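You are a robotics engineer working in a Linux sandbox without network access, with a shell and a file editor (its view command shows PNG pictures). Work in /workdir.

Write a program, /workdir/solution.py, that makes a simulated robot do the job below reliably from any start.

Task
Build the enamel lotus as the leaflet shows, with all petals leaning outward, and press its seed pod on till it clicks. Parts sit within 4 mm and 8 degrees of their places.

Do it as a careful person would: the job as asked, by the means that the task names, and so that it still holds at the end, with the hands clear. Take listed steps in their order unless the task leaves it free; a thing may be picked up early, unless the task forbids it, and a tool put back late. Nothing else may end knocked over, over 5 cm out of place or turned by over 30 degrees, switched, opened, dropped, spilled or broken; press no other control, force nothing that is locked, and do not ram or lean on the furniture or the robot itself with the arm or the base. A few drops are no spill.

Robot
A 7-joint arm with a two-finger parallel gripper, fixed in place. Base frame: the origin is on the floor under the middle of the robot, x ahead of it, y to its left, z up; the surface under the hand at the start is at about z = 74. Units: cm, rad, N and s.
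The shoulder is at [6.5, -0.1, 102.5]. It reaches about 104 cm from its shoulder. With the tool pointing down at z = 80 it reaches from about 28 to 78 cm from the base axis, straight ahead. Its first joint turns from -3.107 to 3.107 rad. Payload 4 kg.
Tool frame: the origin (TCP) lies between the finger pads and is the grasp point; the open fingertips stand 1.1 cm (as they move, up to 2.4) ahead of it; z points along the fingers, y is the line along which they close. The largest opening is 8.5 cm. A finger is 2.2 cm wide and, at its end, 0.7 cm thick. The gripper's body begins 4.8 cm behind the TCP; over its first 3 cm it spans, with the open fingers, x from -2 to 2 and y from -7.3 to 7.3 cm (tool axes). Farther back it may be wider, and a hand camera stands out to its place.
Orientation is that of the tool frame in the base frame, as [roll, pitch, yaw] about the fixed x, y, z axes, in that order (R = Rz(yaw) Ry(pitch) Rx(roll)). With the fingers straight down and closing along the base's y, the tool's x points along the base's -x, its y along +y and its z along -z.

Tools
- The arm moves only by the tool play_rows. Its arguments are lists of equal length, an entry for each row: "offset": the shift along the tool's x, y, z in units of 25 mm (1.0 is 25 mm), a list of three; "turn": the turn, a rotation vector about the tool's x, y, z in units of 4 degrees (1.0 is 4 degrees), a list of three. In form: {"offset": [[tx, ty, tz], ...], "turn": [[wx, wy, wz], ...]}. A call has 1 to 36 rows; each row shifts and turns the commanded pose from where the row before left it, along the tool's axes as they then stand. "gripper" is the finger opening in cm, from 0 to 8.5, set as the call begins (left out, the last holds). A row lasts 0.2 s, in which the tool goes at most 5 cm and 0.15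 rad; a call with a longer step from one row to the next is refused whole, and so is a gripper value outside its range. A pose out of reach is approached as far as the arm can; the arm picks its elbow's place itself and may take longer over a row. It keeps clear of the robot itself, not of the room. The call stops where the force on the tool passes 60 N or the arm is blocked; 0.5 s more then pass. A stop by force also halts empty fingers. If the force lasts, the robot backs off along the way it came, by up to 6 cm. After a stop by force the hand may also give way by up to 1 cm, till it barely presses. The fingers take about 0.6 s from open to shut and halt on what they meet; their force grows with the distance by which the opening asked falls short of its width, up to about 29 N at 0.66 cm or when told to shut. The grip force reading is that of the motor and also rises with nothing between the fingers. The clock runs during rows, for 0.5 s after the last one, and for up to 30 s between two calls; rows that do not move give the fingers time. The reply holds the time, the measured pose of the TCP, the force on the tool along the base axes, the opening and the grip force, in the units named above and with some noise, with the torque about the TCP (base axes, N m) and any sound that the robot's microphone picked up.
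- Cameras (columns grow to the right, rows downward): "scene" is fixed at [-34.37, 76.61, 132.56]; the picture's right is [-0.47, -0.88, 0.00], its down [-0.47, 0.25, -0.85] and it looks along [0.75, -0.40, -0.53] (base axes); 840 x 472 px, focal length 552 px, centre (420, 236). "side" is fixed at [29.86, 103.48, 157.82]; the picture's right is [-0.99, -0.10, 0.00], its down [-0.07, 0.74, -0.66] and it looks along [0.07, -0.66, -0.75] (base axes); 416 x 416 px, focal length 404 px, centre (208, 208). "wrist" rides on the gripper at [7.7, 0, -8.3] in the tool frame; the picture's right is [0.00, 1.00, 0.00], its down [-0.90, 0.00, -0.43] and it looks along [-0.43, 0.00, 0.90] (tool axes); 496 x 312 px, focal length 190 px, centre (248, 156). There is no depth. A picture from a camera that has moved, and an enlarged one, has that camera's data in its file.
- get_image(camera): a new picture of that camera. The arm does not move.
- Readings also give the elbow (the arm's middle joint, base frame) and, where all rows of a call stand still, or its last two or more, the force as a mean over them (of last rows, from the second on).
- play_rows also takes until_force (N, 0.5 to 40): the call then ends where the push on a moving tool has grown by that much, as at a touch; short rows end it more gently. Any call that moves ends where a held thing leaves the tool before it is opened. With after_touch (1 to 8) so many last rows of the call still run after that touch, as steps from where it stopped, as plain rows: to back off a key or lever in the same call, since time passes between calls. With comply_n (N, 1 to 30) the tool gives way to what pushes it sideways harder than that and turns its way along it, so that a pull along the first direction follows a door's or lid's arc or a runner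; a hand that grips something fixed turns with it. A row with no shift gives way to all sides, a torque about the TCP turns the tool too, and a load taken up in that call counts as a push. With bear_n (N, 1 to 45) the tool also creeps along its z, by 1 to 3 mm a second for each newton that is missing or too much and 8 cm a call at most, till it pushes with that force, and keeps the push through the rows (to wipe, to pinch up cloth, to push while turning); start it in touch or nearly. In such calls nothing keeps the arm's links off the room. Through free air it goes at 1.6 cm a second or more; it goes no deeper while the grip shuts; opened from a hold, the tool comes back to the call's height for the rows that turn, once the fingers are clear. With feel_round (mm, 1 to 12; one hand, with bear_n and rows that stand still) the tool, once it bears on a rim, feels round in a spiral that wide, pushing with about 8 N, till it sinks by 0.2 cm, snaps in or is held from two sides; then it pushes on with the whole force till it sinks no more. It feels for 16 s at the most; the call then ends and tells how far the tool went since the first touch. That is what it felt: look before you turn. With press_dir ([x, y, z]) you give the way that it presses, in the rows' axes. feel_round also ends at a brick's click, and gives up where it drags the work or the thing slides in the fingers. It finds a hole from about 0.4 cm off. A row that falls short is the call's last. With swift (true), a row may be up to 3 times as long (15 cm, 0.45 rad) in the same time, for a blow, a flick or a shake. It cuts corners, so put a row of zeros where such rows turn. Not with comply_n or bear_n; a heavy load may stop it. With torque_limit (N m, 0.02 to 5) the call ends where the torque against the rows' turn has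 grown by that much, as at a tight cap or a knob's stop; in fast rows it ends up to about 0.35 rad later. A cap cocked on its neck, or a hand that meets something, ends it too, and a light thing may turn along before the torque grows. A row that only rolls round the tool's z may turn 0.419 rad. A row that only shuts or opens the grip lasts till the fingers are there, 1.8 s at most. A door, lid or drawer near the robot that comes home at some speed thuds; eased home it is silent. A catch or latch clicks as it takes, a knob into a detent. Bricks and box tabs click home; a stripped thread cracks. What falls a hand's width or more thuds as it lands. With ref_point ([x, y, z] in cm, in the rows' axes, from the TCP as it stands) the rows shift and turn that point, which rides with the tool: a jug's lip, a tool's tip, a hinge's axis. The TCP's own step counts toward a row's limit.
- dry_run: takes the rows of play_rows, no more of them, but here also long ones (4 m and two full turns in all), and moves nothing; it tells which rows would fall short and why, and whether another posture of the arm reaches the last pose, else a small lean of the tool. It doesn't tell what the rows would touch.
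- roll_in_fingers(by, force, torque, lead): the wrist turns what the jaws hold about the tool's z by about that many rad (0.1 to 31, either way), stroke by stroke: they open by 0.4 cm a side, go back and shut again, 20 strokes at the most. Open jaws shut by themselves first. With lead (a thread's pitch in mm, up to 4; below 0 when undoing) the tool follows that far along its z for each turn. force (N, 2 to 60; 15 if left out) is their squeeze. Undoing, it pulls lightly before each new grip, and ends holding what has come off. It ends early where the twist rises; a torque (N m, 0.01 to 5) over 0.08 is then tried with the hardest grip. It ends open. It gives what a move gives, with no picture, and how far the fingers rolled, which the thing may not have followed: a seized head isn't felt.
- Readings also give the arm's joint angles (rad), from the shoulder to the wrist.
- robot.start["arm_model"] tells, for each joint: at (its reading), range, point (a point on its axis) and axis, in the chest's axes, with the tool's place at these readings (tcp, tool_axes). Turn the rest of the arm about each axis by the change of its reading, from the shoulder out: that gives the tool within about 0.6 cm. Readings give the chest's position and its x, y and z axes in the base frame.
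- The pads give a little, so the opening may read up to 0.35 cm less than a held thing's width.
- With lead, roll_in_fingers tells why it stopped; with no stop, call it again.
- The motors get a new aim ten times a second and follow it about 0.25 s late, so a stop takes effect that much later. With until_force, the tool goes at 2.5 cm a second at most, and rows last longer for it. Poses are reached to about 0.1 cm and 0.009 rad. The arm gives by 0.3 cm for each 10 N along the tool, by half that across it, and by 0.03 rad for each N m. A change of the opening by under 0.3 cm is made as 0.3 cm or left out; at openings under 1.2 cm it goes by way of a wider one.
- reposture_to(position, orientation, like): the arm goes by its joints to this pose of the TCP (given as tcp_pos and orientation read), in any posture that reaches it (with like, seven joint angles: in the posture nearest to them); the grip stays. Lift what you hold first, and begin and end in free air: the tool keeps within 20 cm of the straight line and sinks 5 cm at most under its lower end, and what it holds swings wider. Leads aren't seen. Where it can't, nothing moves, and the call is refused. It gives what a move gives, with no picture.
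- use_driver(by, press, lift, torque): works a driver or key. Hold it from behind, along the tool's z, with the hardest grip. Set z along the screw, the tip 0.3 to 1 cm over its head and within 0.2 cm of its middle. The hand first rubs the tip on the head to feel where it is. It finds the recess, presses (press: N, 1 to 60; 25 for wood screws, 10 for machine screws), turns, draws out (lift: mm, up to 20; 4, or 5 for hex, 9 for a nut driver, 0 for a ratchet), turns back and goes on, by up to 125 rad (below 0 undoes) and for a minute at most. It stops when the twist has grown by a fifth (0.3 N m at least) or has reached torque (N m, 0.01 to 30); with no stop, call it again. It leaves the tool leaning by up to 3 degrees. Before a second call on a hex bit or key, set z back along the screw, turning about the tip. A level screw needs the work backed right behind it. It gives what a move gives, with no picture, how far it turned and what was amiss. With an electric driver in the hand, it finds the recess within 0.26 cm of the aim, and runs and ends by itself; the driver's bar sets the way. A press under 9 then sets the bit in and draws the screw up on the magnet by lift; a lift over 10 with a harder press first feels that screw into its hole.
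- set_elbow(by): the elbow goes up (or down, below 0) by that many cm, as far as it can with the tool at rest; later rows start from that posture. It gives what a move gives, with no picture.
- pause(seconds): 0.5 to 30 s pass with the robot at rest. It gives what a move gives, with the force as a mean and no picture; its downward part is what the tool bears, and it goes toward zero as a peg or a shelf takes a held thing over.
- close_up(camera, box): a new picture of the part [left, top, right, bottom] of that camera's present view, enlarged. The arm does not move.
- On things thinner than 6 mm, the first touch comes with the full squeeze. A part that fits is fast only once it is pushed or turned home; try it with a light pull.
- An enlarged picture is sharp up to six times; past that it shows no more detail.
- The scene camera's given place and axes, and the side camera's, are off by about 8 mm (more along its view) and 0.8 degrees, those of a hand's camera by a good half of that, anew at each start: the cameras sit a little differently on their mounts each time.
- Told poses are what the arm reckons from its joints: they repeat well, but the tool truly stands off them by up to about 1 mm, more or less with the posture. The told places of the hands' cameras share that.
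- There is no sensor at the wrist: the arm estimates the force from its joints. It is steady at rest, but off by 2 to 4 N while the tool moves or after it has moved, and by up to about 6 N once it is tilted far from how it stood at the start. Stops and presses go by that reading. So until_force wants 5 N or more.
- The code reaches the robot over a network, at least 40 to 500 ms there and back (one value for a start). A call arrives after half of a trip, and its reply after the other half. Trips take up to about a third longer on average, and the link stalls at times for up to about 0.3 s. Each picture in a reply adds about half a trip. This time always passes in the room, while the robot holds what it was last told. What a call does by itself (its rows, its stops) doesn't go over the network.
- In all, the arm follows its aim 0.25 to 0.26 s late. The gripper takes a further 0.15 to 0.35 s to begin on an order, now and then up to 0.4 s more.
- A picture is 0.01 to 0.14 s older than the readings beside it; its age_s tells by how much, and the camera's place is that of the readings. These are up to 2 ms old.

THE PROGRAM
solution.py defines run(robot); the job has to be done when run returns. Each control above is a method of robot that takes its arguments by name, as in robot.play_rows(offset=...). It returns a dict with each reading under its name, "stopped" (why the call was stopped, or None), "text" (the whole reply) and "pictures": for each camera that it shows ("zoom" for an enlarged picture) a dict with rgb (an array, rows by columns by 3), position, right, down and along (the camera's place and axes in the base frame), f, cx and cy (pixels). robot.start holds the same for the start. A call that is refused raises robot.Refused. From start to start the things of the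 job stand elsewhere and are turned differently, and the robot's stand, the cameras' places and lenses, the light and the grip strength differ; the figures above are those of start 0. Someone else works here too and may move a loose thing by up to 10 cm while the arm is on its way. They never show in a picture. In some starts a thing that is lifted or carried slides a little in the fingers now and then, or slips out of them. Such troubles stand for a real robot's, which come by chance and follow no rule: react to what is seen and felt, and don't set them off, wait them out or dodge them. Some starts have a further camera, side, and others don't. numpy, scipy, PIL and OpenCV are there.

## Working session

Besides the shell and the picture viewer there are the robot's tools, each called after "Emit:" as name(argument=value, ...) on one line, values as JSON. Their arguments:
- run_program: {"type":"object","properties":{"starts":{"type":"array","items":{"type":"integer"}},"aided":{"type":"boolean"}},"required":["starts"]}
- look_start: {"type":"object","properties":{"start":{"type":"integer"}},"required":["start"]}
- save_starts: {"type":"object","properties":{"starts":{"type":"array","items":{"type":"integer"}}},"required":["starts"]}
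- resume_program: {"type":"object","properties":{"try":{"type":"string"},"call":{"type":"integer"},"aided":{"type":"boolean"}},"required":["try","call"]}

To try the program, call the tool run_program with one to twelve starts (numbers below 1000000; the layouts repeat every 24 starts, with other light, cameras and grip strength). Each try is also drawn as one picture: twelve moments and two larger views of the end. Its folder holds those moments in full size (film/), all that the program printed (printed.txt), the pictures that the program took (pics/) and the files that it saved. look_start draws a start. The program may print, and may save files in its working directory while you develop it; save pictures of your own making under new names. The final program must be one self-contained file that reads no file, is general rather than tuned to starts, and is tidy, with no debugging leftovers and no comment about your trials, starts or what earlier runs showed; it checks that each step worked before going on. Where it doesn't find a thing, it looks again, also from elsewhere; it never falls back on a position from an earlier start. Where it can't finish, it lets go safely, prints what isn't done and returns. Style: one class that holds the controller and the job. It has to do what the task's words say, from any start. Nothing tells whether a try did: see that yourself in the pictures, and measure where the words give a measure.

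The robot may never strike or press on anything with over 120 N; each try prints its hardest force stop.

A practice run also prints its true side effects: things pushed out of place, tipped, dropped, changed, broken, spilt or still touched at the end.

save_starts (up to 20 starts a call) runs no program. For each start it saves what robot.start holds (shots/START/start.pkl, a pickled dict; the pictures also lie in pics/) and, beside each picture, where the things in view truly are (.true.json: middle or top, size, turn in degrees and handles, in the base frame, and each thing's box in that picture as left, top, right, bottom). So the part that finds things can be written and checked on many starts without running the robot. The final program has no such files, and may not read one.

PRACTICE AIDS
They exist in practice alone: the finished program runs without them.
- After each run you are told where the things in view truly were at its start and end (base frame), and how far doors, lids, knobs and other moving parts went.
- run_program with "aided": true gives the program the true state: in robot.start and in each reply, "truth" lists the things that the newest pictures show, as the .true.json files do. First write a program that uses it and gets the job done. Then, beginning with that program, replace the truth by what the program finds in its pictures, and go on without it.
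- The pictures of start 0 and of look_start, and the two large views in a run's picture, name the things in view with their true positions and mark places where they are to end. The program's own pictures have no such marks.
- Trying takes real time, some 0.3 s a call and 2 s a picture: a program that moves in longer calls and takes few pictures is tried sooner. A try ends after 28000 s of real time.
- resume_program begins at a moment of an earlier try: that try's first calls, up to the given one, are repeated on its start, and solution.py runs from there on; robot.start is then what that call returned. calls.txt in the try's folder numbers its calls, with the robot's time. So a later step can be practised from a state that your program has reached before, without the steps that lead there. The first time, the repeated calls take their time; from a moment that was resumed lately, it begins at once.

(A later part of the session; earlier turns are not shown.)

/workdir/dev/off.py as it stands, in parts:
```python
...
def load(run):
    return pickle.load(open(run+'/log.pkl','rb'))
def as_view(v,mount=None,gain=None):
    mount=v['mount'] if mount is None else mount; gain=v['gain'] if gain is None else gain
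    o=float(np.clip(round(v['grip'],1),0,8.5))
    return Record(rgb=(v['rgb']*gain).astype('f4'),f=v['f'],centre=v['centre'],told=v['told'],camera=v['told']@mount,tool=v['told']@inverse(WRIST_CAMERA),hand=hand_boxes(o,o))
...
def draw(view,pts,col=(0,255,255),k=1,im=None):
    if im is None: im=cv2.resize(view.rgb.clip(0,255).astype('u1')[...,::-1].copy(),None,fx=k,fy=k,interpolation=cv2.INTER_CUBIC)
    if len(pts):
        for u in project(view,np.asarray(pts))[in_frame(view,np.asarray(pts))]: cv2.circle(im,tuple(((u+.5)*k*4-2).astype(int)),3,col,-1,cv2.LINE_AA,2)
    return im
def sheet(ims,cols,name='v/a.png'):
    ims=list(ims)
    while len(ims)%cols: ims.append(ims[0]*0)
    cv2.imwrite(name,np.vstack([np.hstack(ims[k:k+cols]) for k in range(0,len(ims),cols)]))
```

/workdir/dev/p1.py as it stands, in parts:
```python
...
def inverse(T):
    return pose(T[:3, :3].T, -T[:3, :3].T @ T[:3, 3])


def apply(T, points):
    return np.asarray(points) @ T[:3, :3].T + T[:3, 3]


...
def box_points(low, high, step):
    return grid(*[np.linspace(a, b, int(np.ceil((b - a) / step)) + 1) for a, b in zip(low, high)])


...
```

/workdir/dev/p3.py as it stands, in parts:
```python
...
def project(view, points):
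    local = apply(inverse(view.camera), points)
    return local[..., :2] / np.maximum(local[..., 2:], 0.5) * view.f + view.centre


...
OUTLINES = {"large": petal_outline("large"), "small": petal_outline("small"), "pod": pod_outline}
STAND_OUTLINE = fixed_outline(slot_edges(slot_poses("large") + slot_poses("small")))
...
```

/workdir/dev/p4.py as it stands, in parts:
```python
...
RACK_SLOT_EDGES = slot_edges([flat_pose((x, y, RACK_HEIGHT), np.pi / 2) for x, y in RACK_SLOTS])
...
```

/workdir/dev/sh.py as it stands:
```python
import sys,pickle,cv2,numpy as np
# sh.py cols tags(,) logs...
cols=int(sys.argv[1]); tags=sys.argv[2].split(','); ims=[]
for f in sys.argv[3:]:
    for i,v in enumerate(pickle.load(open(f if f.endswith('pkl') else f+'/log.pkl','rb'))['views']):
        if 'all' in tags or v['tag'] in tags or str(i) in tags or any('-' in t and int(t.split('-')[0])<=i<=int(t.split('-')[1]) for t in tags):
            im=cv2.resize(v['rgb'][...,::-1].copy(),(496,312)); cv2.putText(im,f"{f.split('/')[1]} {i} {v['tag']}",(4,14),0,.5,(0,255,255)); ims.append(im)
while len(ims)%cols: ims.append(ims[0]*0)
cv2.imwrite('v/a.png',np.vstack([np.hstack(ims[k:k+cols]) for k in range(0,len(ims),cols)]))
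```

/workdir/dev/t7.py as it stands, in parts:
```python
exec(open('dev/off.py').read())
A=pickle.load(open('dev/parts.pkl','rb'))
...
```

```bash
cd /workdir; ls runs/017_start15 runs/017_start1; wc -l runs/017_start*/notes.txt; head -150 runs/017_start15/notes.txt | cut -c1-200
```

```text
runs/017_start1:
calls.txt
film
film.png
log.pkl
notes.txt
pics
printed.txt
solution.py

runs/017_start15:
calls.txt
film
film.png
log.pkl
notes.txt
pics
printed.txt
solution.py
  126 runs/017_start1/notes.txt
  648 runs/017_start15/notes.txt
  774 total
102 v16 examine [19.57 63.01 74.14] 21 l0.86 l0.92 l0.75 l0.84 l0.88 flower 0
135 v19 examine [62.82 20.56 74.14] 21 l0.86 l0.92 l0.75 l0.84 l0.88 s0.73 s0.65 s0.78 s0.65 s0.77 p0.69 flower 0
135 v19 plan large [16.56 59.27 76.57] -> stand shut 5.3 worth 0.75 0.71 tilt 7 grip [ 3.82 -0.    2.23] [-180.  -30. -180.]
157 v20  renew True [-0.03  0.04 -0.05] 4.8
157 v20  replan large [16.54 59.31 76.52] -> stand shut 5.3 worth 0.74 0.73 tilt 15 grip [3.51 0.   2.87] [-180.  -20. -180.]
160 v20   play {'until_force': 8} stop: None F [-2.0, 0.4, -2.3] w 6.21 z 77.84
162 v20   play {'gripper': 0.0} stop: None F [-1.9, 0.4, -2.2] w 5.16 z 77.89
166 v21   held 0.65 change [-0.06  0.   -0.05] [2.8 0.1 1.9] at [19.15 61.81 86.09]
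179 v21 insert large stand ('large', 0) [32.03 42.32 81.94] [ 0.  0. 61.] tilt 20
180 v22   held 0.62 change [-0.26  0.03  0.26] [-4.5  3.1 -2.9] at [31.85 42.08 92.18]
180 v22   goal True [-0.08  0.04] 0.1
183 v23   held 0.80 change [ 0.37 -0.01 -0.26] [ 0.5 -2.4 -0.7] at [32.06 42.55 83.83]
183 v23   goal True [ 0.03 -0.02] 0.0
186 v23   play {'until_force': 6} stop: stopped in row 5: the force on the tool changed by as much as was asked; the commanded pose now lies on the row's line, as far along as the tool got F [-0.9, -1
187 v24   held 0.77 change [-0.07 -0.    0.06] [0.9 1.3 0.8] at [31.91 42.22 83.2 ]
191 v25   held 0.80 change [-0.04  0.    0.04] [-0.3  0.5 -0.3] at [31.89 42.2  84.09]
191 v25   goal True [ 0.01 -0.01] 0.0
193 v25   play {'until_force': 6} stop: None F [1.3, 0.3, 3.4] w 5.16 z 87.1
194 v26   held 0.80 change [-0.13 -0.01  0.11] [-0.2  2.5 -0. ] at [31.98 42.33 83.24]
198 v27   held 0.80 change [ 0.01 -0.    0.  ] [0.2 0.  0.2] at [31.85 42.04 83.67]
198 v27   goal True [-0.02 -0.01] 0.0
200 v27   play {'until_force': 6} stop: None F [1.1, 1.0, -1.4] w 5.16 z 86.67
201 v28   held 0.78 change [-0. -0.  0.] [-0.2  0.  -0.2] at [32.13 42.44 82.72]
203 v28   play {'until_force': 8} stop: None F [2.7, 1.6, -0.5] w 5.16 z 85.97
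208 v29 seated stand 0.92 [0.13 0.03 0.01] [-1.3  1.4 -1.5]
208 v29 plan large [18.9  78.98 75.36] -> stand shut 5.3 worth 0.68 0.66 tilt 22 grip [ 3.51 -0.    3.28] [180. -20. 180.]
226 v30  renew True [-0.11 -0.07  0.04] 0.9
226 v30  replan large [18.8  78.91 75.4 ] -> stand shut 5.3 worth 0.70 0.69 tilt 21 grip [3.51 0.   3.23] [-180.  -20. -180.]
229 v30   play {'until_force': 8} stop: None F [-1.2, -0.6, -1.6] w 6.21 z 77.05
231 v30   play {'gripper': 0.0} stop: None F [-1.5, -1.1, -1.9] w 5.16 z 77.09
235 v31   held 0.70 change [ 0.18  0.01 -0.23] [ 2.  -5.1  2.1] at [20.46 79.5  85.84]
240 v31 insert large stand ('large', 1) [26.64 41.62 81.94] [  0.    0.  132.9] tilt 14
241 v32   held 0.73 change [-0.03 -0.02  0.06] [-8.7  1.5 -7.7] at [26.67 41.6  92.03]
241 v32   goal True [-0.01 -0.03] 0.0
245 v33   held 0.79 change [ 0.08  0.02 -0.05] [ 2.5 -0.9  2.1] at [26.55 41.65 83.96]
245 v33   goal True [-0.03  0.01] 0.0
248 v33   play {'until_force': 6} stop: None F [-3.7, -0.7, 3.8] w 5.16 z 87.34
249 v34   held 0.82 change [-0.09 -0.01  0.09] [0.1 1.9 0.2] at [26.73 41.6  83.12]
252 v35   held 0.75 change [ 0.02  0.   -0.02] [ 0.5 -0.4  0.4] at [26.63 41.53 83.78]
252 v35   goal True [ 0.01 -0.  ] 0.0
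255 v35   play {'until_force': 6} stop: stopped in row 5: the force on the tool changed by as much as was asked; the commanded pose now lies on the row's line, as far along as the tool got F [-1.0, -1
256 v36   held 0.82 change [-0.05  0.    0.05] [0.3 1.1 0.1] at [26.69 41.55 83.11]
260 v37   held 0.80 change [ 0.02 -0.   -0.02] [ 0.1 -0.2  0.1] at [26.72 41.53 83.99]
260 v37   goal True [-0.01  0.02] 0.1
262 v37   play {'until_force': 6} stop: stopped in row 5: the force on the tool changed by as much as was asked; the commanded pose now lies on the row's line, as far along as the tool got F [-0.3, -0
264 v38   held 0.80 change [-0.04  0.    0.04] [0.2 0.7 0.2] at [26.56 41.68 83.1 ]
267 v39   held 0.80 change [-0.03 -0.01  0.03] [-0.5  0.2 -0.4] at [26.63 41.46 84.04]
267 v39   goal True [ 0.01 -0.02] 0.0
270 v39   play {'until_force': 6} stop: stopped in row 5: the force on the tool changed by as much as was asked; the commanded pose now lies on the row's line, as far along as the tool got F [-0.9, 0.
271 v40   held 0.81 change [-0.08 -0.    0.08] [1.  1.8 1. ] at [26.79 41.41 83.18]
274 v41   held 0.80 change [ 0.01  0.   -0.02] [-0.4 -0.2 -0.5] at [26.59 41.63 84.05]
274 v41   goal True [-0.02  0.  ] 0.0
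277 v41   play {'until_force': 6} stop: None F [-1.6, -0.3, 2.4] w 5.16 z 87.33
278 v42   held 0.81 change [-0.1  -0.01  0.1 ] [-0.3  1.8 -0.1] at [26.62 41.54 83.14]
281 v43   held 0.82 change [ 0.02  0.   -0.02] [ 0.2 -0.2  0.1] at [26.71 41.6  83.72]
281 v43   goal True [ 0.03 -0.03] 0.0
284 v43   play {'until_force': 6} stop: stopped in row 5: the force on the tool changed by as much as was asked; the commanded pose now lies on the row's line, as far along as the tool got F [-0.9, -1
285 v44   held 0.82 change [-0.03 -0.    0.03] [0.2 0.7 0.2] at [26.74 41.67 83.13]
286 v44 SETBACK the tab does not find its slot
289 v45   held 0.85 change [-0.02  0.01  0.02] [ 0.2  0.4 -0. ] at [26.7  41.58 92.  ]
290 v45 insert large stand ('large', 1) [26.69 41.63 81.94] [  0.   0. 133.] tilt 23
291 v46   held 0.78 change [ 0.21  0.   -0.19] [ 0.4 -2.1  0.4] at [26.53 41.78 91.77]
291 v46   goal True [0.01 0.03] 0.1
294 v47   held 0.84 change [-0.18 -0.01  0.17] [-0.4  1.7 -0.3] at [26.76 41.5  84.25]
294 v47   goal True [-0.01  0.01] 0.2
297 v47   play {'until_force': 6} stop: None F [-1.5, 0.4, 2.8] w 5.16 z 87.31
298 v48   held 0.83 change [-0.07 -0.01  0.07] [-0.   1.4  0. ] at [26.71 41.61 83.1 ]
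301 v49   held 0.85 change [-0.01 -0.    0.02] [0.2 0.2 0.2] at [26.66 41.56 83.74]
301 v49   goal True [-0.02 -0.01] 0.2
304 v49   play {'until_force': 6} stop: stopped in row 5: the force on the tool changed by as much as was asked; the commanded pose now lies on the row's line, as far along as the tool got F [0.1, 0.6
306 v50   held 0.85 change [-0.03  0.    0.02] [-0.2  0.8 -0.3] at [26.66 41.59 83.15]
309 v51   held 0.86 change [ 0.02 -0.   -0.02] [ 0.2 -0.3  0.3] at [26.79 41.6  84.09]
309 v51   goal True [0.01 0.01] 0.0
312 v51   play {'until_force': 6} stop: stopped in row 5: the force on the tool changed by as much as was asked; the commanded pose now lies on the row's line, as far along as the tool got F [0.8, -0.
313 v52   held 0.86 change [-0.12 -0.    0.12] [-0.2  2.1 -0.2] at [26.6  41.65 83.21]
316 v53   held 0.85 change [ 0.01  0.   -0.01] [ 0.2 -0.2  0.2] at [26.64 41.61 84.06]
316 v53   goal True [-0.02 -0.01] 0.1
319 v53   play {'until_force': 6} stop: stopped in row 5: the force on the tool changed by as much as was asked; the commanded pose now lies on the row's line, as far along as the tool got F [0.0, -0.
320 v54   held 0.88 change [-0.04 -0.    0.04] [-0.2  0.8 -0.2] at [26.81 41.53 83.18]
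323 v55   held 0.88 change [ 0.01 -0.   -0.01] [-0.1 -0.  -0.1] at [26.72 41.55 84.06]
323 v55   goal True [ 0.03 -0.02] 0.1
326 v55   play {'until_force': 6} stop: stopped in row 5: the force on the tool changed by as much as was asked; the commanded pose now lies on the row's line, as far along as the tool got F [0.0, -0.
328 v56   held 0.88 change [-0.14 -0.    0.14] [0.1 2.6 0.1] at [26.66 41.4  83.22]
331 v57   held 0.88 change [-0.02 -0.    0.02] [-0.1  0.1 -0.1] at [26.79 41.52 84.08]
331 v57   goal True [-0.02 -0.  ] 0.0
333 v57   play {'until_force': 6} stop: stopped in row 5: the force on the tool changed by as much as was asked; the commanded pose now lies on the row's line, as far along as the tool got F [1.5, 0.9
334 v58   held 0.89 change [-0.    0.    0.01] [0.1 0.3 0.1] at [26.77 41.75 83.21]
336 v58 SETBACK the tab does not find its slot
338 v59   held 0.87 change [-0.03  0.    0.02] [-0.3  0.3 -0.4] at [26.77 41.7  91.93]
339 v59 insert large stand ('large', 1) [26.7  41.61 81.94] [  0.    0.  133.1] tilt 31
341 v60   held 0.85 change [ 0.25  0.01 -0.18] [ 0.4 -2.2  0.5] at [26.46 41.8  91.76]
341 v60   goal True [0.01 0.02] 0.2
344 v61   held 0.88 change [-0.25 -0.01  0.19] [-0.2  2.3 -0.3] at [26.85 41.47 84.24]
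344 v61   goal True [-0.01 -0.03] 0.2
347 v61   play {'until_force': 6} stop: stopped in row 5: the force on the tool changed by as much as was asked; the commanded pose now lies on the row's line, as far along as the tool got F [-0.6, 1.
348 v62   held 0.88 change [-0.1  -0.01  0.1 ] [-0.1  2.1  0.1] at [26.71 41.54 83.23]
351 v63   held 0.85 change [-0.04  0.    0.03] [-0.1  0.5 -0.2] at [26.77 41.61 84.12]
351 v63   goal True [-0.03  0.02] 0.2
354 v63   play {'until_force': 6} stop: stopped in row 5: the force on the tool changed by as much as was asked; the commanded pose now lies on the row's line, as far along as the tool got F [-0.3, 0.
355 v64   held 0.86 change [-0.05 -0.01  0.06] [0.1 1.4 0.4] at [26.66 41.54 83.23]
358 v65   held 0.88 change [-0.06 -0.    0.05] [-0.3  0.8 -0.4] at [26.75 41.54 84.09]
358 v65   goal True [ 0.02 -0.03] 0.2
361 v65   play {'until_force': 6} stop: None F [-2.3, 1.6, -1.7] w 5.16 z 86.79
362 v66   held 0.86 change [ 0.06  0.   -0.04] [ 0.2 -0.7  0.2] at [26.48 41.8  82.71]
364 v66   play {'until_force': 8} stop: None F [-3.4, 2.0, 0.6] w 5.16 z 86.1
370 v67 seated stand 0.9 [ 0.08 -0.01  0.03] [-1.3  1.2 -2. ]
370 v67 plan large [34.59 63.96 75.24] -> stand shut 5.3 worth 0.67 0.58 tilt 10 grip [-4.54  0.    1.23] [180. -50.   0.]
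383 v68  renew True [-0.05  0.05  0.17] 1.4
383 v68  replan large [34.54 64.02 75.41] -> stand shut 5.3 worth 0.74 0.65 tilt 9 grip [-4.09 -0.    1.14] [180. -50.   0.]
386 v68   play {'until_force': 8} stop: None F [-1.6, -2.0, -1.3] w 6.21 z 77.04
388 v68   play {'gripper': 0.0} stop: None F [-0.5, -0.8, 0.0] w 5.16 z 77.09
392 v69   held 0.97 change [-0.08 -0.04 -0.09] [-0.3  1.2 -0.1] at [35.32 59.33 85.99]
404 v69 insert large stand ('large', 3) [30.43 33.69 81.94] [  0.    0.  -82.9] tilt 50
405 v70   held 0.79 change [-0.04 -0.   -0.03] [0.1 1.6 0.4] at [30.39 33.75 91.91]
405 v70   goal True [-0.15 -0.02] 0.2
408 v71   held 0.92 change [ 0.05 -0.01  0.01] [-0.3 -1.7 -0.1] at [30.31 33.85 84.08]
408 v71   goal True [ 0.   -0.02] 0.1
410 v71   play {'until_force': 6} stop: None F [-1.0, -1.1, 0.6] w 5.16 z 86.76
412 v72   held 0.79 change [-0.01  0.03  0.14] [1.9 0.5 0.5] at [30.37 33.83 82.91]
413 v72   play {'until_force': 8} stop: None F [-3.3, -0.5, -0.2] w 5.16 z 85.86
419 v73 seated stand 0.95 [ 0.13 -0.02 -0.06] [-0.3  1.4 -0.2]
419 v73 plan large [16.62 51.52 76.81] -> stand shut 5.3 worth 0.58 0.57 tilt 13 grip [ 2.64 -0.    3.99] [180. -10. 180.]
442 v74  renew True [ 0.03  0.06 -0.  ] 3.6
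442 v74  replan large [16.65 51.58 76.81] -> stand shut 5.3 worth 0.53 0.52 tilt 11 grip [2.64 0.   4.13] [-180.  -10. -180.]
445 v74   play {'until_force': 8} stop: None F [-0.4, -1.7, 0.1] w 6.21 z 79.01
447 v74   play {'gripper': 0.0} stop: None F [-0.3, -1.7, 0.2] w 5.19 z 79.01
451 v75   held 0.79 change [-0.08  0.    0.12] [-3.3  1.7 -3.8] at [14.69 48.67 86.47]
462 v75 insert large stand ('large', 2) [25.65 36.45 81.94] [   0.     0.  -154.9] tilt 11
463 v76   held 0.77 change [ 0.24  0.03 -0.23] [-1.6 -3.8 -1.9] at [25.42 36.38 91.7 ]
463 v76   goal True [-0.01  0.11] 0.0
467 v77   held 0.93 change [-0.11 -0.05  0.1 ] [4.8 2.4 5.6] at [25.74 36.41 84.1 ]
467 v77   goal True [ 0. -0.] 0.0
469 v77   play {'until_force': 6} stop: None F [-3.2, -2.0, -1.1] w 5.19 z 87.18
470 v78   held 0.93 change [-0.01  0.    0.02] [ 0.   0.4 -0. ] at [25.62 36.32 82.66]
472 v78   play {'until_force': 8} stop: None F [-3.4, -1.0, -0.3] w 5.19 z 86.63
478 v79 seated stand 0.96 [ 0.14 -0.02 -0.01] [0.5 1.9 0.4]
478 v79 plan large [ 5.38 58.33 74.88] -> stand shut 5.3 worth 0.24 0.11 tilt 2 grip [-4.79  0.    1.07] [180. -60.   0.]
490 v80  renew True [ 0.02 -0.05  0.06] 2.5
490 v80  replan large [ 5.4  58.28 74.94] -> stand shut 5.3 worth 0.22 0.09 tilt 1 grip [-4.79 -0.    1.1 ] [180. -60.   0.]
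494 v80   play {'until_force': 8} stop: None F [-1.0, -1.3, -0.4] w 6.27 z 77.16
495 v80   play {'gripper': 0.0} stop: None F [-1.0, -1.8, 2.2] w 5.28 z 77.22
499 v81   held 0.88 change [-0.02 -0.02 -0.09] [-0.6  0.3 -1.1] at [ 4.69 61.78 86.77]
505 v81 insert large stand ('large', 4) [34.38 37.43 81.94] [  0.    0.  -10.9] tilt 60
506 v82   held 0.77 change [ 0.03  0.01 -0.01] [1.3 0.3 0.9] at [34.4  37.47 91.97]
506 v82   goal True [-0.1   0.04] 0.3
510 v83   held 0.92 change [-0.02  0.    0.02] [0.3 0.3 0. ] at [34.19 37.47 84.07]
510 v83   goal True [-0.05 -0.04] 0.3
512 v83   play {'until_force': 6} stop: None F [-0.4, 1.1, -3.4] w 5.28 z 87.6
513 v84   held 0.87 change [ 0.01 -0.   -0.02] [-0.3  0.  -0.2] at [34.26 37.45 82.77]
515 v84   play {'until_force': 8} stop: None F [-1.1, -0.2, -2.1] w 5.28 z 86.79
```

```bash
cd /workdir; grep -n -v "held\|goal\|play" runs/017_start15/notes.txt | sed -n 18,80p | cut -c1-170; python dev/sh.py 4 31-38,26-29 runs/017_start15
```

```text
108:383 v68  renew True [-0.05  0.05  0.17] 1.4
109:383 v68  replan large [34.54 64.02 75.41] -> stand shut 5.3 worth 0.74 0.65 tilt 9 grip [-4.09 -0.    1.14] [180. -50.   0.]
113:404 v69 insert large stand ('large', 3) [30.43 33.69 81.94] [  0.    0.  -82.9] tilt 50
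121:419 v73 seated stand 0.95 [ 0.13 -0.02 -0.06] [-0.3  1.4 -0.2]
122:419 v73 plan large [16.62 51.52 76.81] -> stand shut 5.3 worth 0.58 0.57 tilt 13 grip [ 2.64 -0.    3.99] [180. -10. 180.]
123:442 v74  renew True [ 0.03  0.06 -0.  ] 3.6
124:442 v74  replan large [16.65 51.58 76.81] -> stand shut 5.3 worth 0.53 0.52 tilt 11 grip [2.64 0.   4.13] [-180.  -10. -180.]
128:462 v75 insert large stand ('large', 2) [25.65 36.45 81.94] [   0.     0.  -154.9] tilt 11
136:478 v79 seated stand 0.96 [ 0.14 -0.02 -0.01] [0.5 1.9 0.4]
137:478 v79 plan large [ 5.38 58.33 74.88] -> stand shut 5.3 worth 0.24 0.11 tilt 2 grip [-4.79  0.    1.07] [180. -60.   0.]
138:490 v80  renew True [ 0.02 -0.05  0.06] 2.5
139:490 v80  replan large [ 5.4  58.28 74.94] -> stand shut 5.3 worth 0.22 0.09 tilt 1 grip [-4.79 -0.    1.1 ] [180. -60.   0.]
143:505 v81 insert large stand ('large', 4) [34.38 37.43 81.94] [  0.    0.  -10.9] tilt 60
151:520 v85 seated stand 0.92 [ 0.1  -0.03  0.04] [0.5 1.7 0.5]
152:520 v85 plan small [61.13 33.65 75.28] -> stand shut 4.2 worth 0.30 0.21 tilt 17 grip [-3.27 -0.    3.34] [-180.  -50.    0.]
153:536 v86  renew True [-0.16 -0.14  0.02] 1.5
154:536 v86  replan small [60.97 33.51 75.3 ] -> stand shut 4.2 worth 0.30 0.21 tilt 18 grip [-3.27  0.04  3.02] [169.6 -49.4   9.9]
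158:564 v87 insert small stand ('small', 0) [29.39 41.01 81.94] [ 0.   0.  97.1] tilt 51
166:579 v91 seated stand 0.95 [ 0.07  0.   -0.01] [ 0.2  2.2 -0.7]
167:579 v91 plan small [60.29  5.89 75.19] -> stand shut 4.2 worth 0.14 0.05 tilt 44 grip [-3.72  0.    3.33] [180. -50.   0.]
168:597 v92  renew True [0.15 0.   0.09] 0.6
169:597 v92  replan small [60.44  5.9  75.28] -> stand shut 4.2 worth 0.15 0.06 tilt 44 grip [-4.17  0.    3.32] [180. -50.   0.]
173:614 v93 insert small stand ('small', 3) [31.72 36.3  81.94] [  0.    0.  -46.8] tilt 49
181:630 v97 seated stand 0.88 [ 0.01 -0.05  0.1 ] [0.2 2.7 0.1]
182:630 v97 plan small [68.82 31.65 75.18] -> rack shut 4.2 worth 0.25 -0.38 tilt 2 grip [-3.52  0.    1.94] [180. -70.   0.]
183:647 v98  renew True [-0.03  0.06  0.02] 2.3
184:647 v98  replan small [68.79 31.7  75.2 ] -> rack shut 4.2 worth 0.33 -0.30 tilt 2 grip [-3.52 -0.    1.85] [-180.  -70.   -0.]
188:666 v99 insert small rack 0 [13.54 57.02 76.64] [ 0.  0. 44.] tilt 70
217:716 v113 SETBACK the tab does not find its slot
219:733 v114 set_down small table None [50.41 40.21 75.53] [ -0.   70.  -80.9] tilt 9
222:762 v118 examine [50.99 36.55 74.14] 7 s0.73 s0.65 p0.69 s0.75 flower 7
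223:762 v118 plan small [51.04 36.62 74.31] -> rack shut 4.2 worth 0.48 -0.15 tilt 1 grip [-3.52  0.    1.81] [180. -70.   0.]
224:780 v119  renew True [ 0.01 -0.1   0.22] 2.7
225:780 v119  replan small [51.05 36.52 74.54] -> rack shut 4.2 worth 0.62 -0.01 tilt 1 grip [-4.42  0.    1.55] [180. -70.   0.]
229:800 v120 insert small rack 0 [13.54 57.02 76.64] [ 0.  0. 44.] tilt 71
261:855 v136 seated rack 0.11 [ 0.8  -0.43 -0.8 ] [-2.5 -0.4 12.3]
262:855 v136 plan small [14.31 56.87 80.  ] -> stand shut 4.2 worth 0.50 0.50 tilt 0 grip [ 2.06 -0.    5.5 ] [180.   0. 180.]
263:871 v137  renew False [0. 0. 0.] 0.0
264:898 v140 examine [14.31 56.87 74.14] 13 s0.73 s0.65 p0.69 s0.94 flower 7
265:898 v140 plan small [16.58 59.09 75.69] -> rack shut 4.2 worth 0.62 -0.01 tilt 16 grip [-3.52  0.    1.54] [180. -70.   0.]
266:911 v141  renew True [0.06 0.11 0.17] 2.3
267:911 v141  replan small [16.64 59.2  75.86] -> rack shut 4.2 worth 0.67 0.04 tilt 14 grip [-3.52  0.    1.39] [180. -70.   0.]
271:927 v142 set_down small table None [50.41 40.21 74.88] [ -0.   70.  -80.9] tilt 1
274:955 v146 examine [50.99 36.55 74.14] 7 s0.73 s0.65 p0.69 s0.67 flower 7
275:955 v146 plan small [51.01 36.52 74.24] -> rack shut 4.2 worth 0.40 -0.23 tilt 1 grip [-3.52 -0.    1.9 ] [-180.  -70.    0.]
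276:973 v147  renew True [-0.02 -0.09  0.3 ] 3.2
277:973 v147  replan small [50.99 36.43 74.54] -> rack shut 4.2 worth 0.62 -0.01 tilt 1 grip [-4.42 -0.    1.55] [180. -70.   0.]
281:992 v148 insert small rack 0 [13.56 57.   76.64] [ 0.  0. 44.] tilt 71
310:1040 v162 SETBACK the tab does not find its slot
312:1056 v163 set_down small table None [50.41 40.21 74.88] [ -0.   70.  -80.9] tilt 8
315:1085 v167 examine [50.99 36.55 74.14] 7 s0.73 s0.65 p0.69 s0.68 flower 7
316:1085 v167 plan small [50.93 36.49 74.22] -> rack shut 4.2 worth 0.38 -0.25 tilt 1 grip [-3.52  0.    1.91] [180. -70.   0.]
317:1104 v168  renew True [-0.01 -0.13  0.33] 3.4
318:1104 v168  replan small [50.92 36.36 74.55] -> rack shut 4.2 worth 0.59 0.00 tilt 8 grip [3.46 0.   2.31] [-180.  -60. -180.]
319:1110 v168 SETBACK the hand did not get where it was sent
320:1110 v168 plan small [50.92 36.36 74.55] -> rack shut 4.2 worth 0.59 0.00 tilt 8 grip [-3.46  0.    2.31] [180. -60.   0.]
321:1122 v169  renew True [ 0.04  0.02 -0.06] 1.0
322:1122 v169  replan small [50.96 36.39 74.49] -> rack shut 4.2 worth 0.60 -0.03 tilt 0 grip [-4.42  0.    1.59] [180. -70.   0.]
326:1143 v170 insert small rack 0 [13.56 57.   76.64] [ 0.  0. 44.] tilt 70
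355:1191 v184 SETBACK the tab does not find its slot
357:1208 v185 set_down small table None [50.41 40.21 74.88] [ -0.   70.  -80.9] tilt 8
360:1237 v189 examine [50.99 36.55 74.14] 7 s0.73 s0.65 p0.69 s0.77 flower 7
361:1237 v189 plan small [50.97 36.54 74.32] -> rack shut 4.2 worth 0.40 -0.23 tilt 2 grip [-3.52 -0.    1.89] [180. -70.   0.]
```

View /workdir/v/a.png

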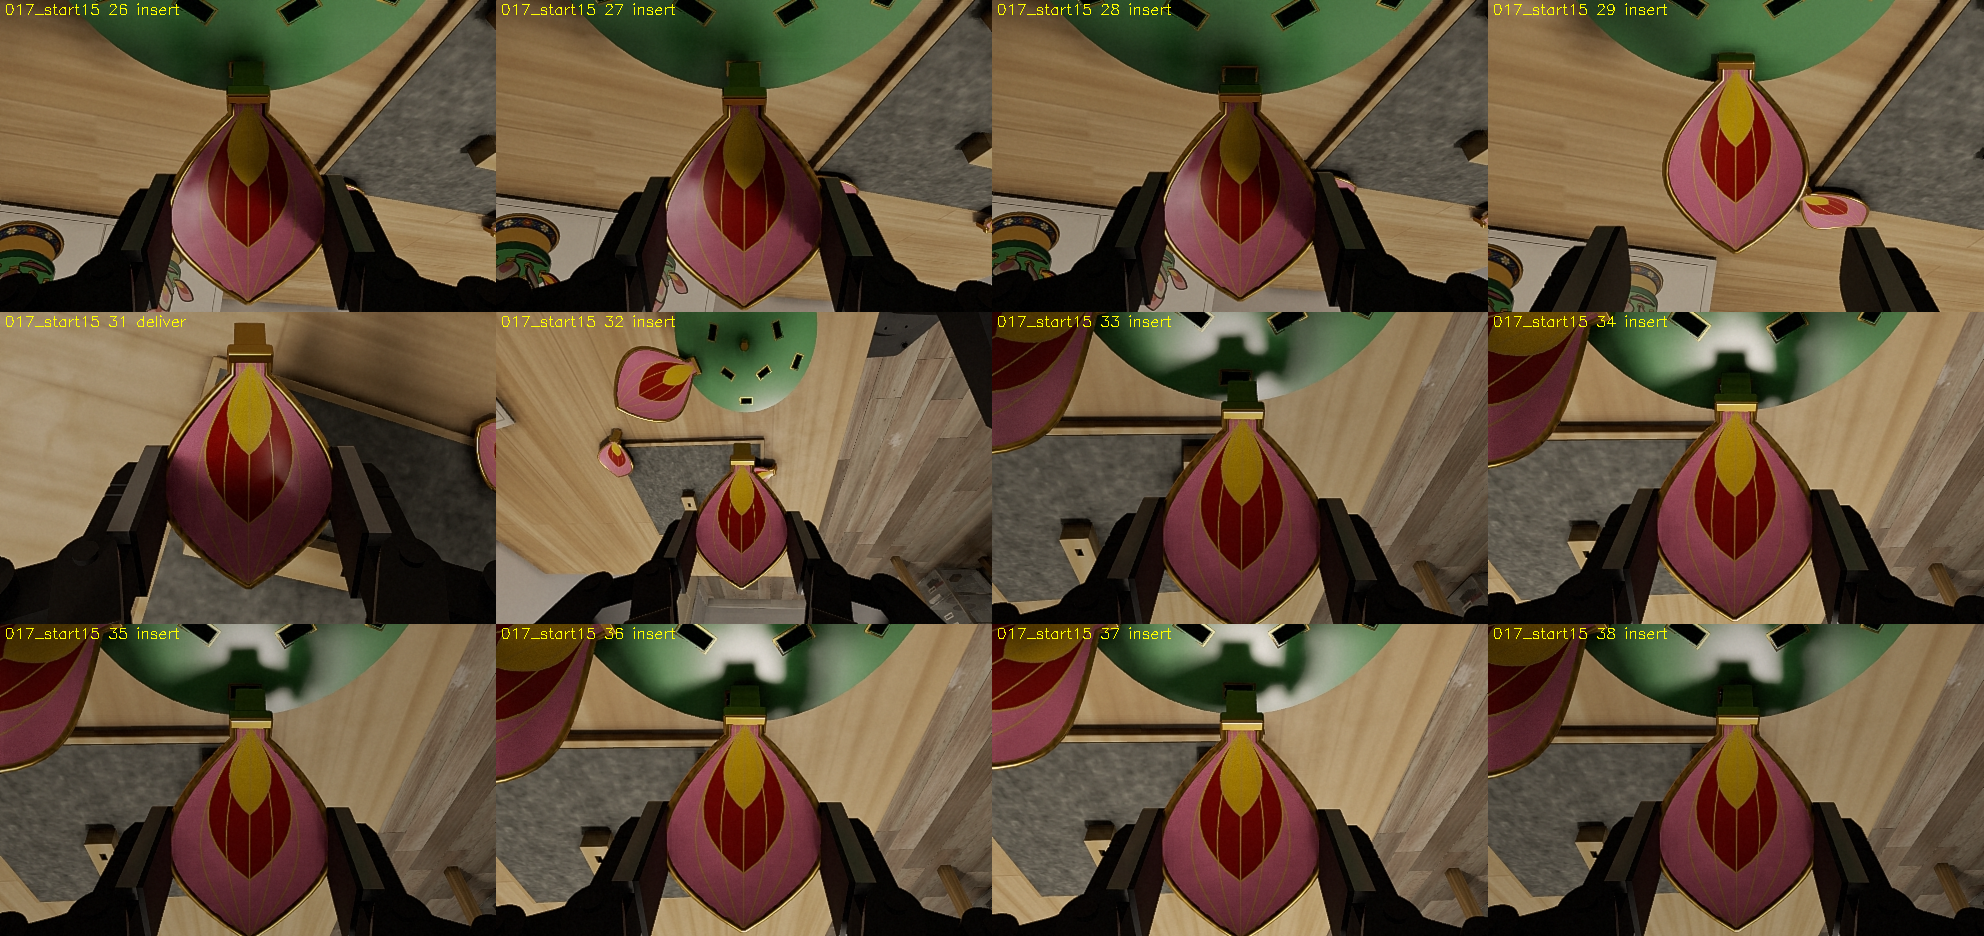

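```bash
cd /workdir; cat > dev/ov.py <<'E'
exec(open('dev/off.py').read())
L=load(sys.argv[1]); ims=[]
def boxedges(lo,hi,n=9):
    P=box_points(lo,hi,.08); k=(np.isclose(P,lo)|np.isclose(P,hi)).sum(1)>=2; return P[k]
for i in [int(a) for a in sys.argv[2].split(',')]:
    v=L['views'][i]; view=as_view(v); kind,T=v['fits'][-1]
    K=4; c=project(view,apply(T,[[0,0,-.3]]))[0]
    for over in (0,1):
        im=draw(view,[],k=K); im=(255*(im/255.)**.6).astype('u1')
        if over:
            draw(view,apply(T,boxedges((-.25,-.5,-1.4),(.25,.5,0))),(0,255,255),K,im)
            draw(view,apply(T,boxedges((-.415,-.68,0),(.415,.68,.42))),(255,255,0),K,im)
            eye=apply(inverse(T),view.camera[:3,3]); draw(view,apply(T,OUTLINES[kind](eye)[0]),(0,0,255),K,im)
            st=[s for s in L['states'] if s['v']<=i+1][-1]
            draw(view,apply(st['plate'],STAND_OUTLINE(0)[0]),(255,0,255),K,im)
            for b in st['boards']: draw(view,apply(b,np.array([r[0] for r in RACK_SLOT_EDGES])),(255,0,255),K,im)
        im=cv2.getRectSubPix(im,(480,480),tuple(map(float,c*K))); cv2.putText(im,str(i),(4,14),0,.5,(0,255,255)); ims.append(im)
sheet(ims,4)
E
python dev/ov.py runs/017_start15 31,33,34,36,28,29
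```

```text
Traceback (most recent call last):
  File "/workdir/dev/ov.py", line 6, in <module>
    v=L['views'][i]; view=as_view(v); kind,T=v['fits'][-1]
                                             ~~~~~~~~~^^^^
IndexError: list index out of range
```

View /workdir/v/a.png

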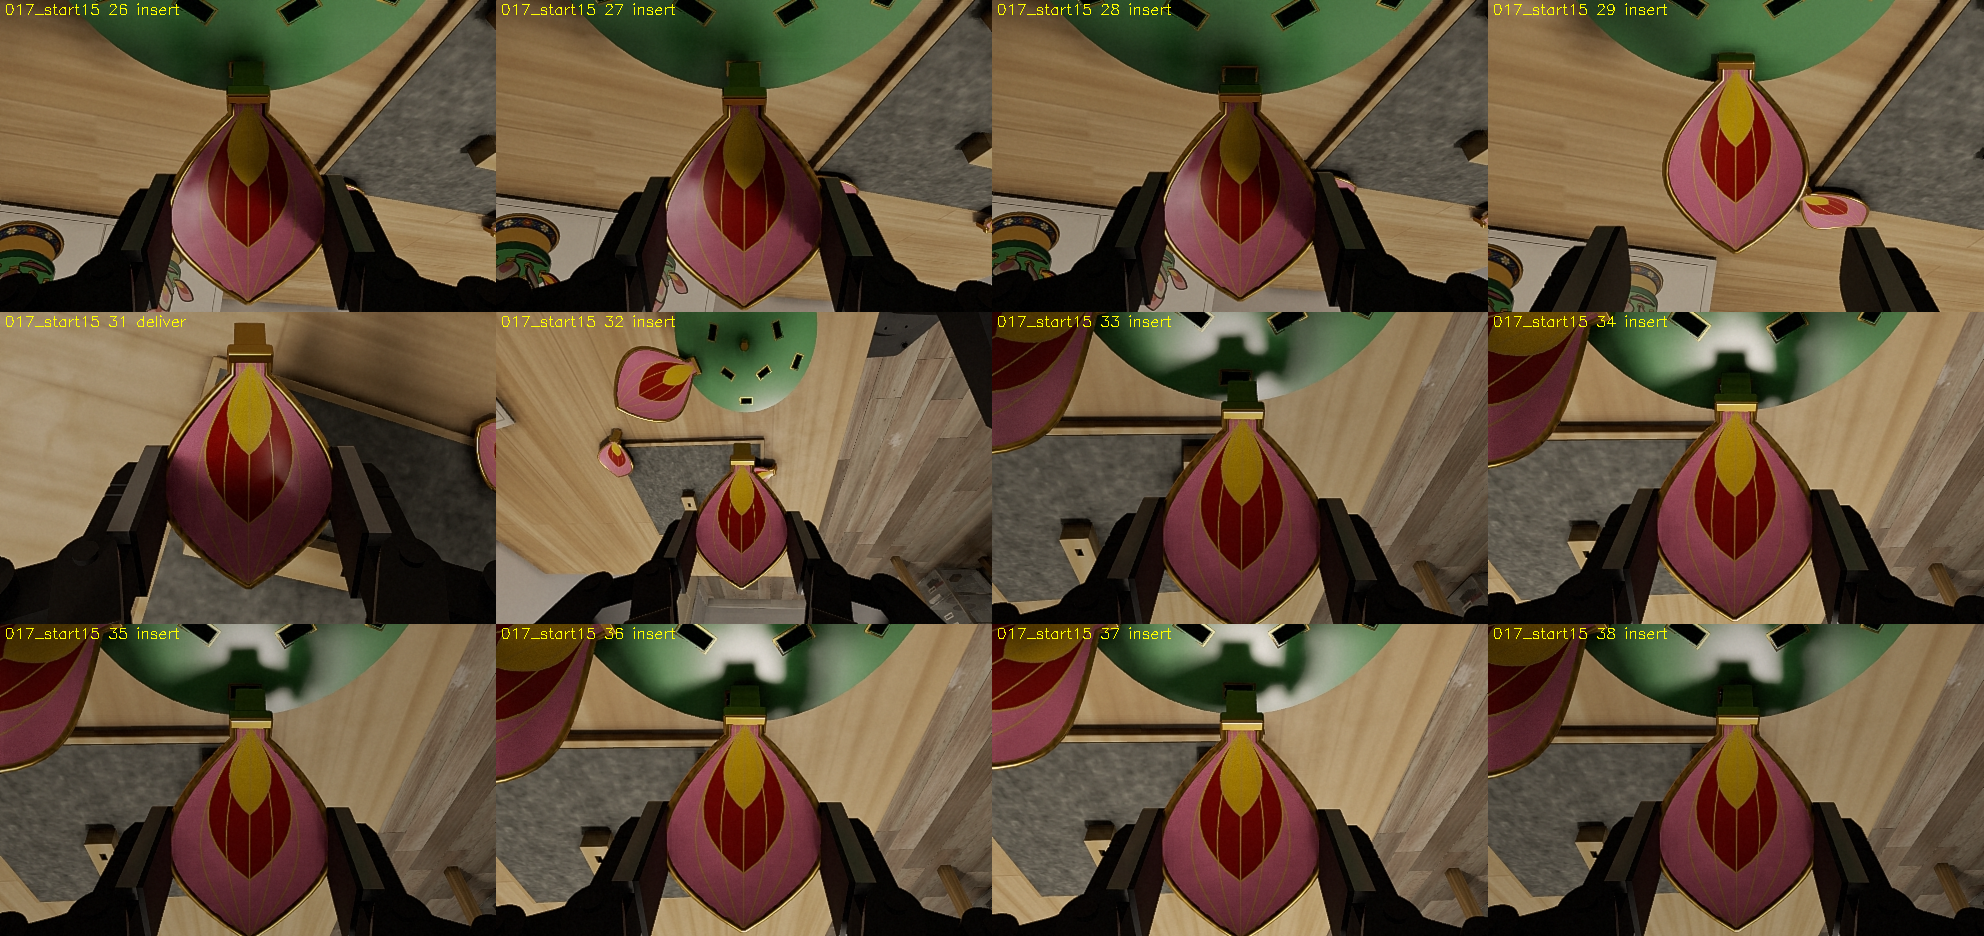

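```bash
cd /workdir; python dev/ov.py runs/017_start15 31,33,34,36,28,35
```

```text
(no output)
```

View /workdir/v/a.png

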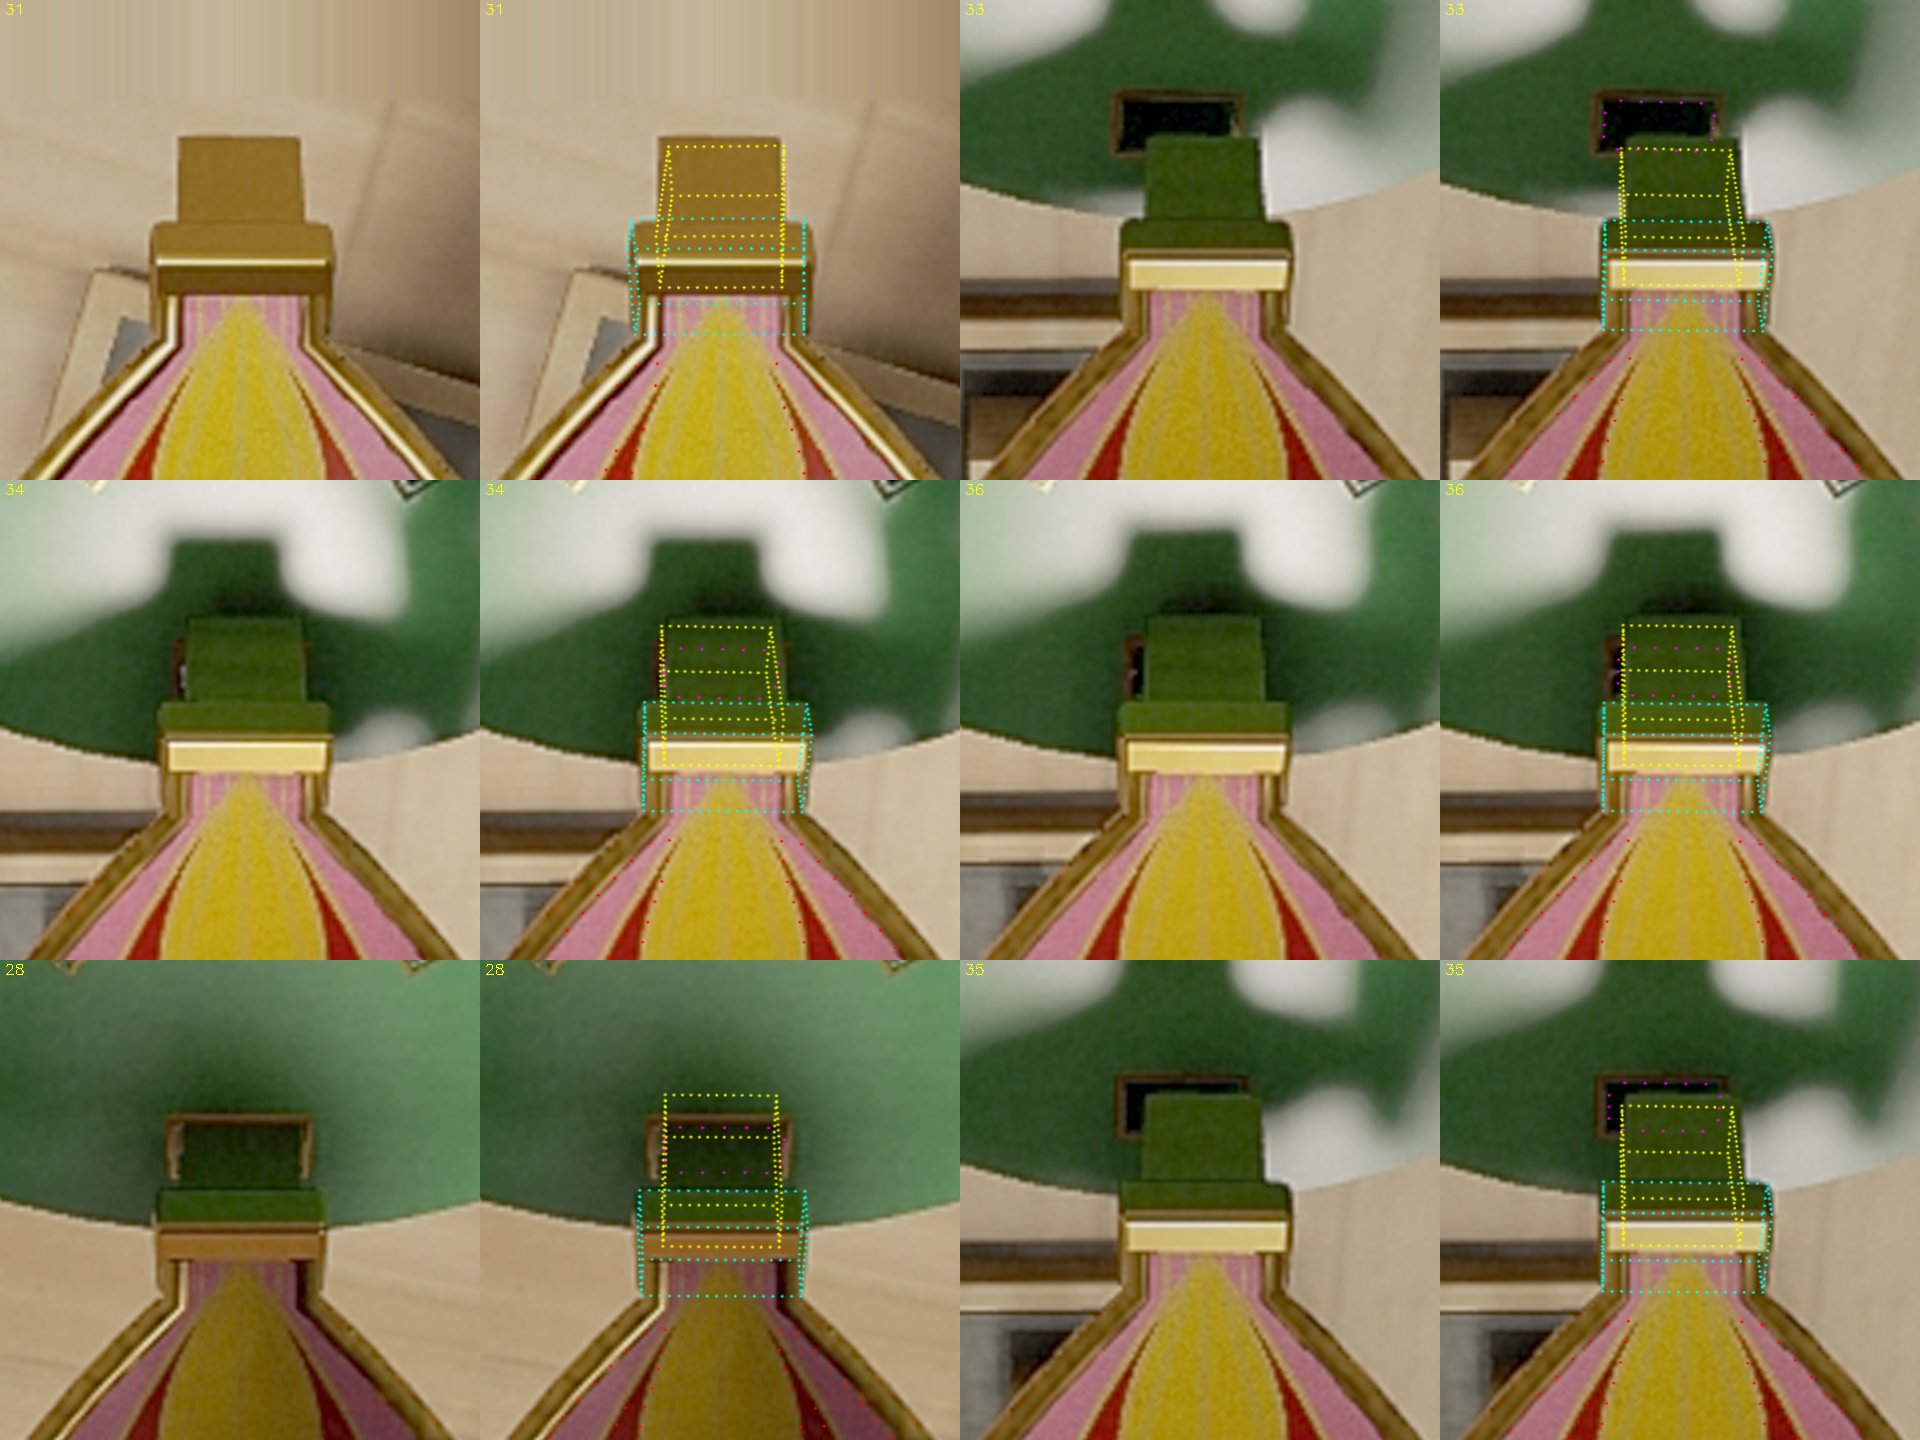

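```bash
cd /workdir; sed -n 186,217p runs/017_start15/notes.txt | cut -c1-150; python dev/sh.py 4 98-105,88-91 runs/017_start15
```

```text
653 v98   play {'gripper': 0.0} stop: None F [-0.5, 0.4, 0.5] w 4.08 z 77.47
657 v99   held 0.89 change [-0.07  0.    0.04] [-0.1  0.6 -0.1] at [64.63 27.15 85.8 ]
666 v99 insert small rack 0 [13.54 57.02 76.64] [ 0.  0. 44.] tilt 70
668 v100   held 0.61 change [-0.07 -0.03  0.19] [-0.2  0.2  0.7] at [13.5  56.96 86.65]
668 v100   goal True [-0.1   0.01] 0.2
671 v101   held 0.89 change [ 0.12  0.03 -0.22] [-0.2 -1.1 -1.6] at [13.42 57.02 78.58]
671 v101   goal True [-0.17 -0.04] 0.0
674 v101   play {'until_force': 6} stop: stopped in row 5: the force on the tool changed by as much as was asked; the commanded pose now lies on the r
675 v102   held 0.87 change [-0.04  0.    0.02] [-0.   0.4 -0.2] at [13.32 56.81 77.85]
678 v103   held 0.86 change [-0.   -0.01 -0.01] [0.  0.2 0.3] at [13.28 56.71 78.79]
678 v103   goal True [ 0.35 -0.63] 3.1
681 v104   held 0.74 change [-0.08 -0.03  0.16] [-1.7  0.5 -1.9] at [14.05 56.53 78.93]
681 v104   goal True [-0.12 -0.03] 0.0
683 v104   play {'until_force': 6} stop: stopped in row 5: the force on the tool changed by as much as was asked; the commanded pose now lies on the r
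685 v105   held 0.83 change [-0.01  0.03 -0.1 ] [1.6 0.5 1.9] at [14.03 56.56 77.85]
688 v106   held 0.72 change [-0.09 -0.04  0.16] [-1.9  0.7 -2. ] at [13.88 56.34 78.91]
688 v106   goal True [-0.16 -0.04] 0.1
691 v106   play {'until_force': 6} stop: None F [0.9, 1.2, 4.4] w 4.08 z 81.71
692 v107   held 0.80 change [-0.05  0.03 -0.1 ] [1.8 1.3 2.3] at [13.99 56.54 77.88]
695 v108   held 0.81 change [-0.01 -0.   -0.02] [-0.2  0.5 -0.2] at [13.82 56.18 78.19]
695 v108   goal True [-0.14 -0.04] 0.0
698 v108   play {'until_force': 6} stop: None F [1.2, -0.9, 4.5] w 4.08 z 81.66
699 v109   held 0.65 change [-0.27  0.    0.22] [0.  4.9 0.1] at [13.57 55.98 78.04]
703 v110   held 0.82 change [ 0.26  0.   -0.16] [-0.  -5.1 -0.3] at [13.9  56.39 78.25]
703 v110   goal True [-0.13 -0.04] 0.0
706 v110   play {'until_force': 6} stop: stopped in row 5: the force on the tool changed by as much as was asked; the commanded pose now lies on the r
707 v111   held 0.70 change [-0.27 -0.01  0.18] [0.5 5.8 1.4] at [13.58 56.06 78.02]
710 v112   held 0.73 change [ 0.1  -0.03  0.04] [-2.1 -4.3 -3. ] at [13.77 56.14 78.82]
710 v112   goal True [-0.17 -0.02] 0.0
714 v112   play {'until_force': 6} stop: stopped in row 5: the force on the tool changed by as much as was asked; the commanded pose now lies on the r
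715 v113   held 0.62 change [-0.21  0.01  0.04] [1.6 5.4 2.2] at [13.61 55.71 78.05]
716 v113 SETBACK the tab does not find its slot
```

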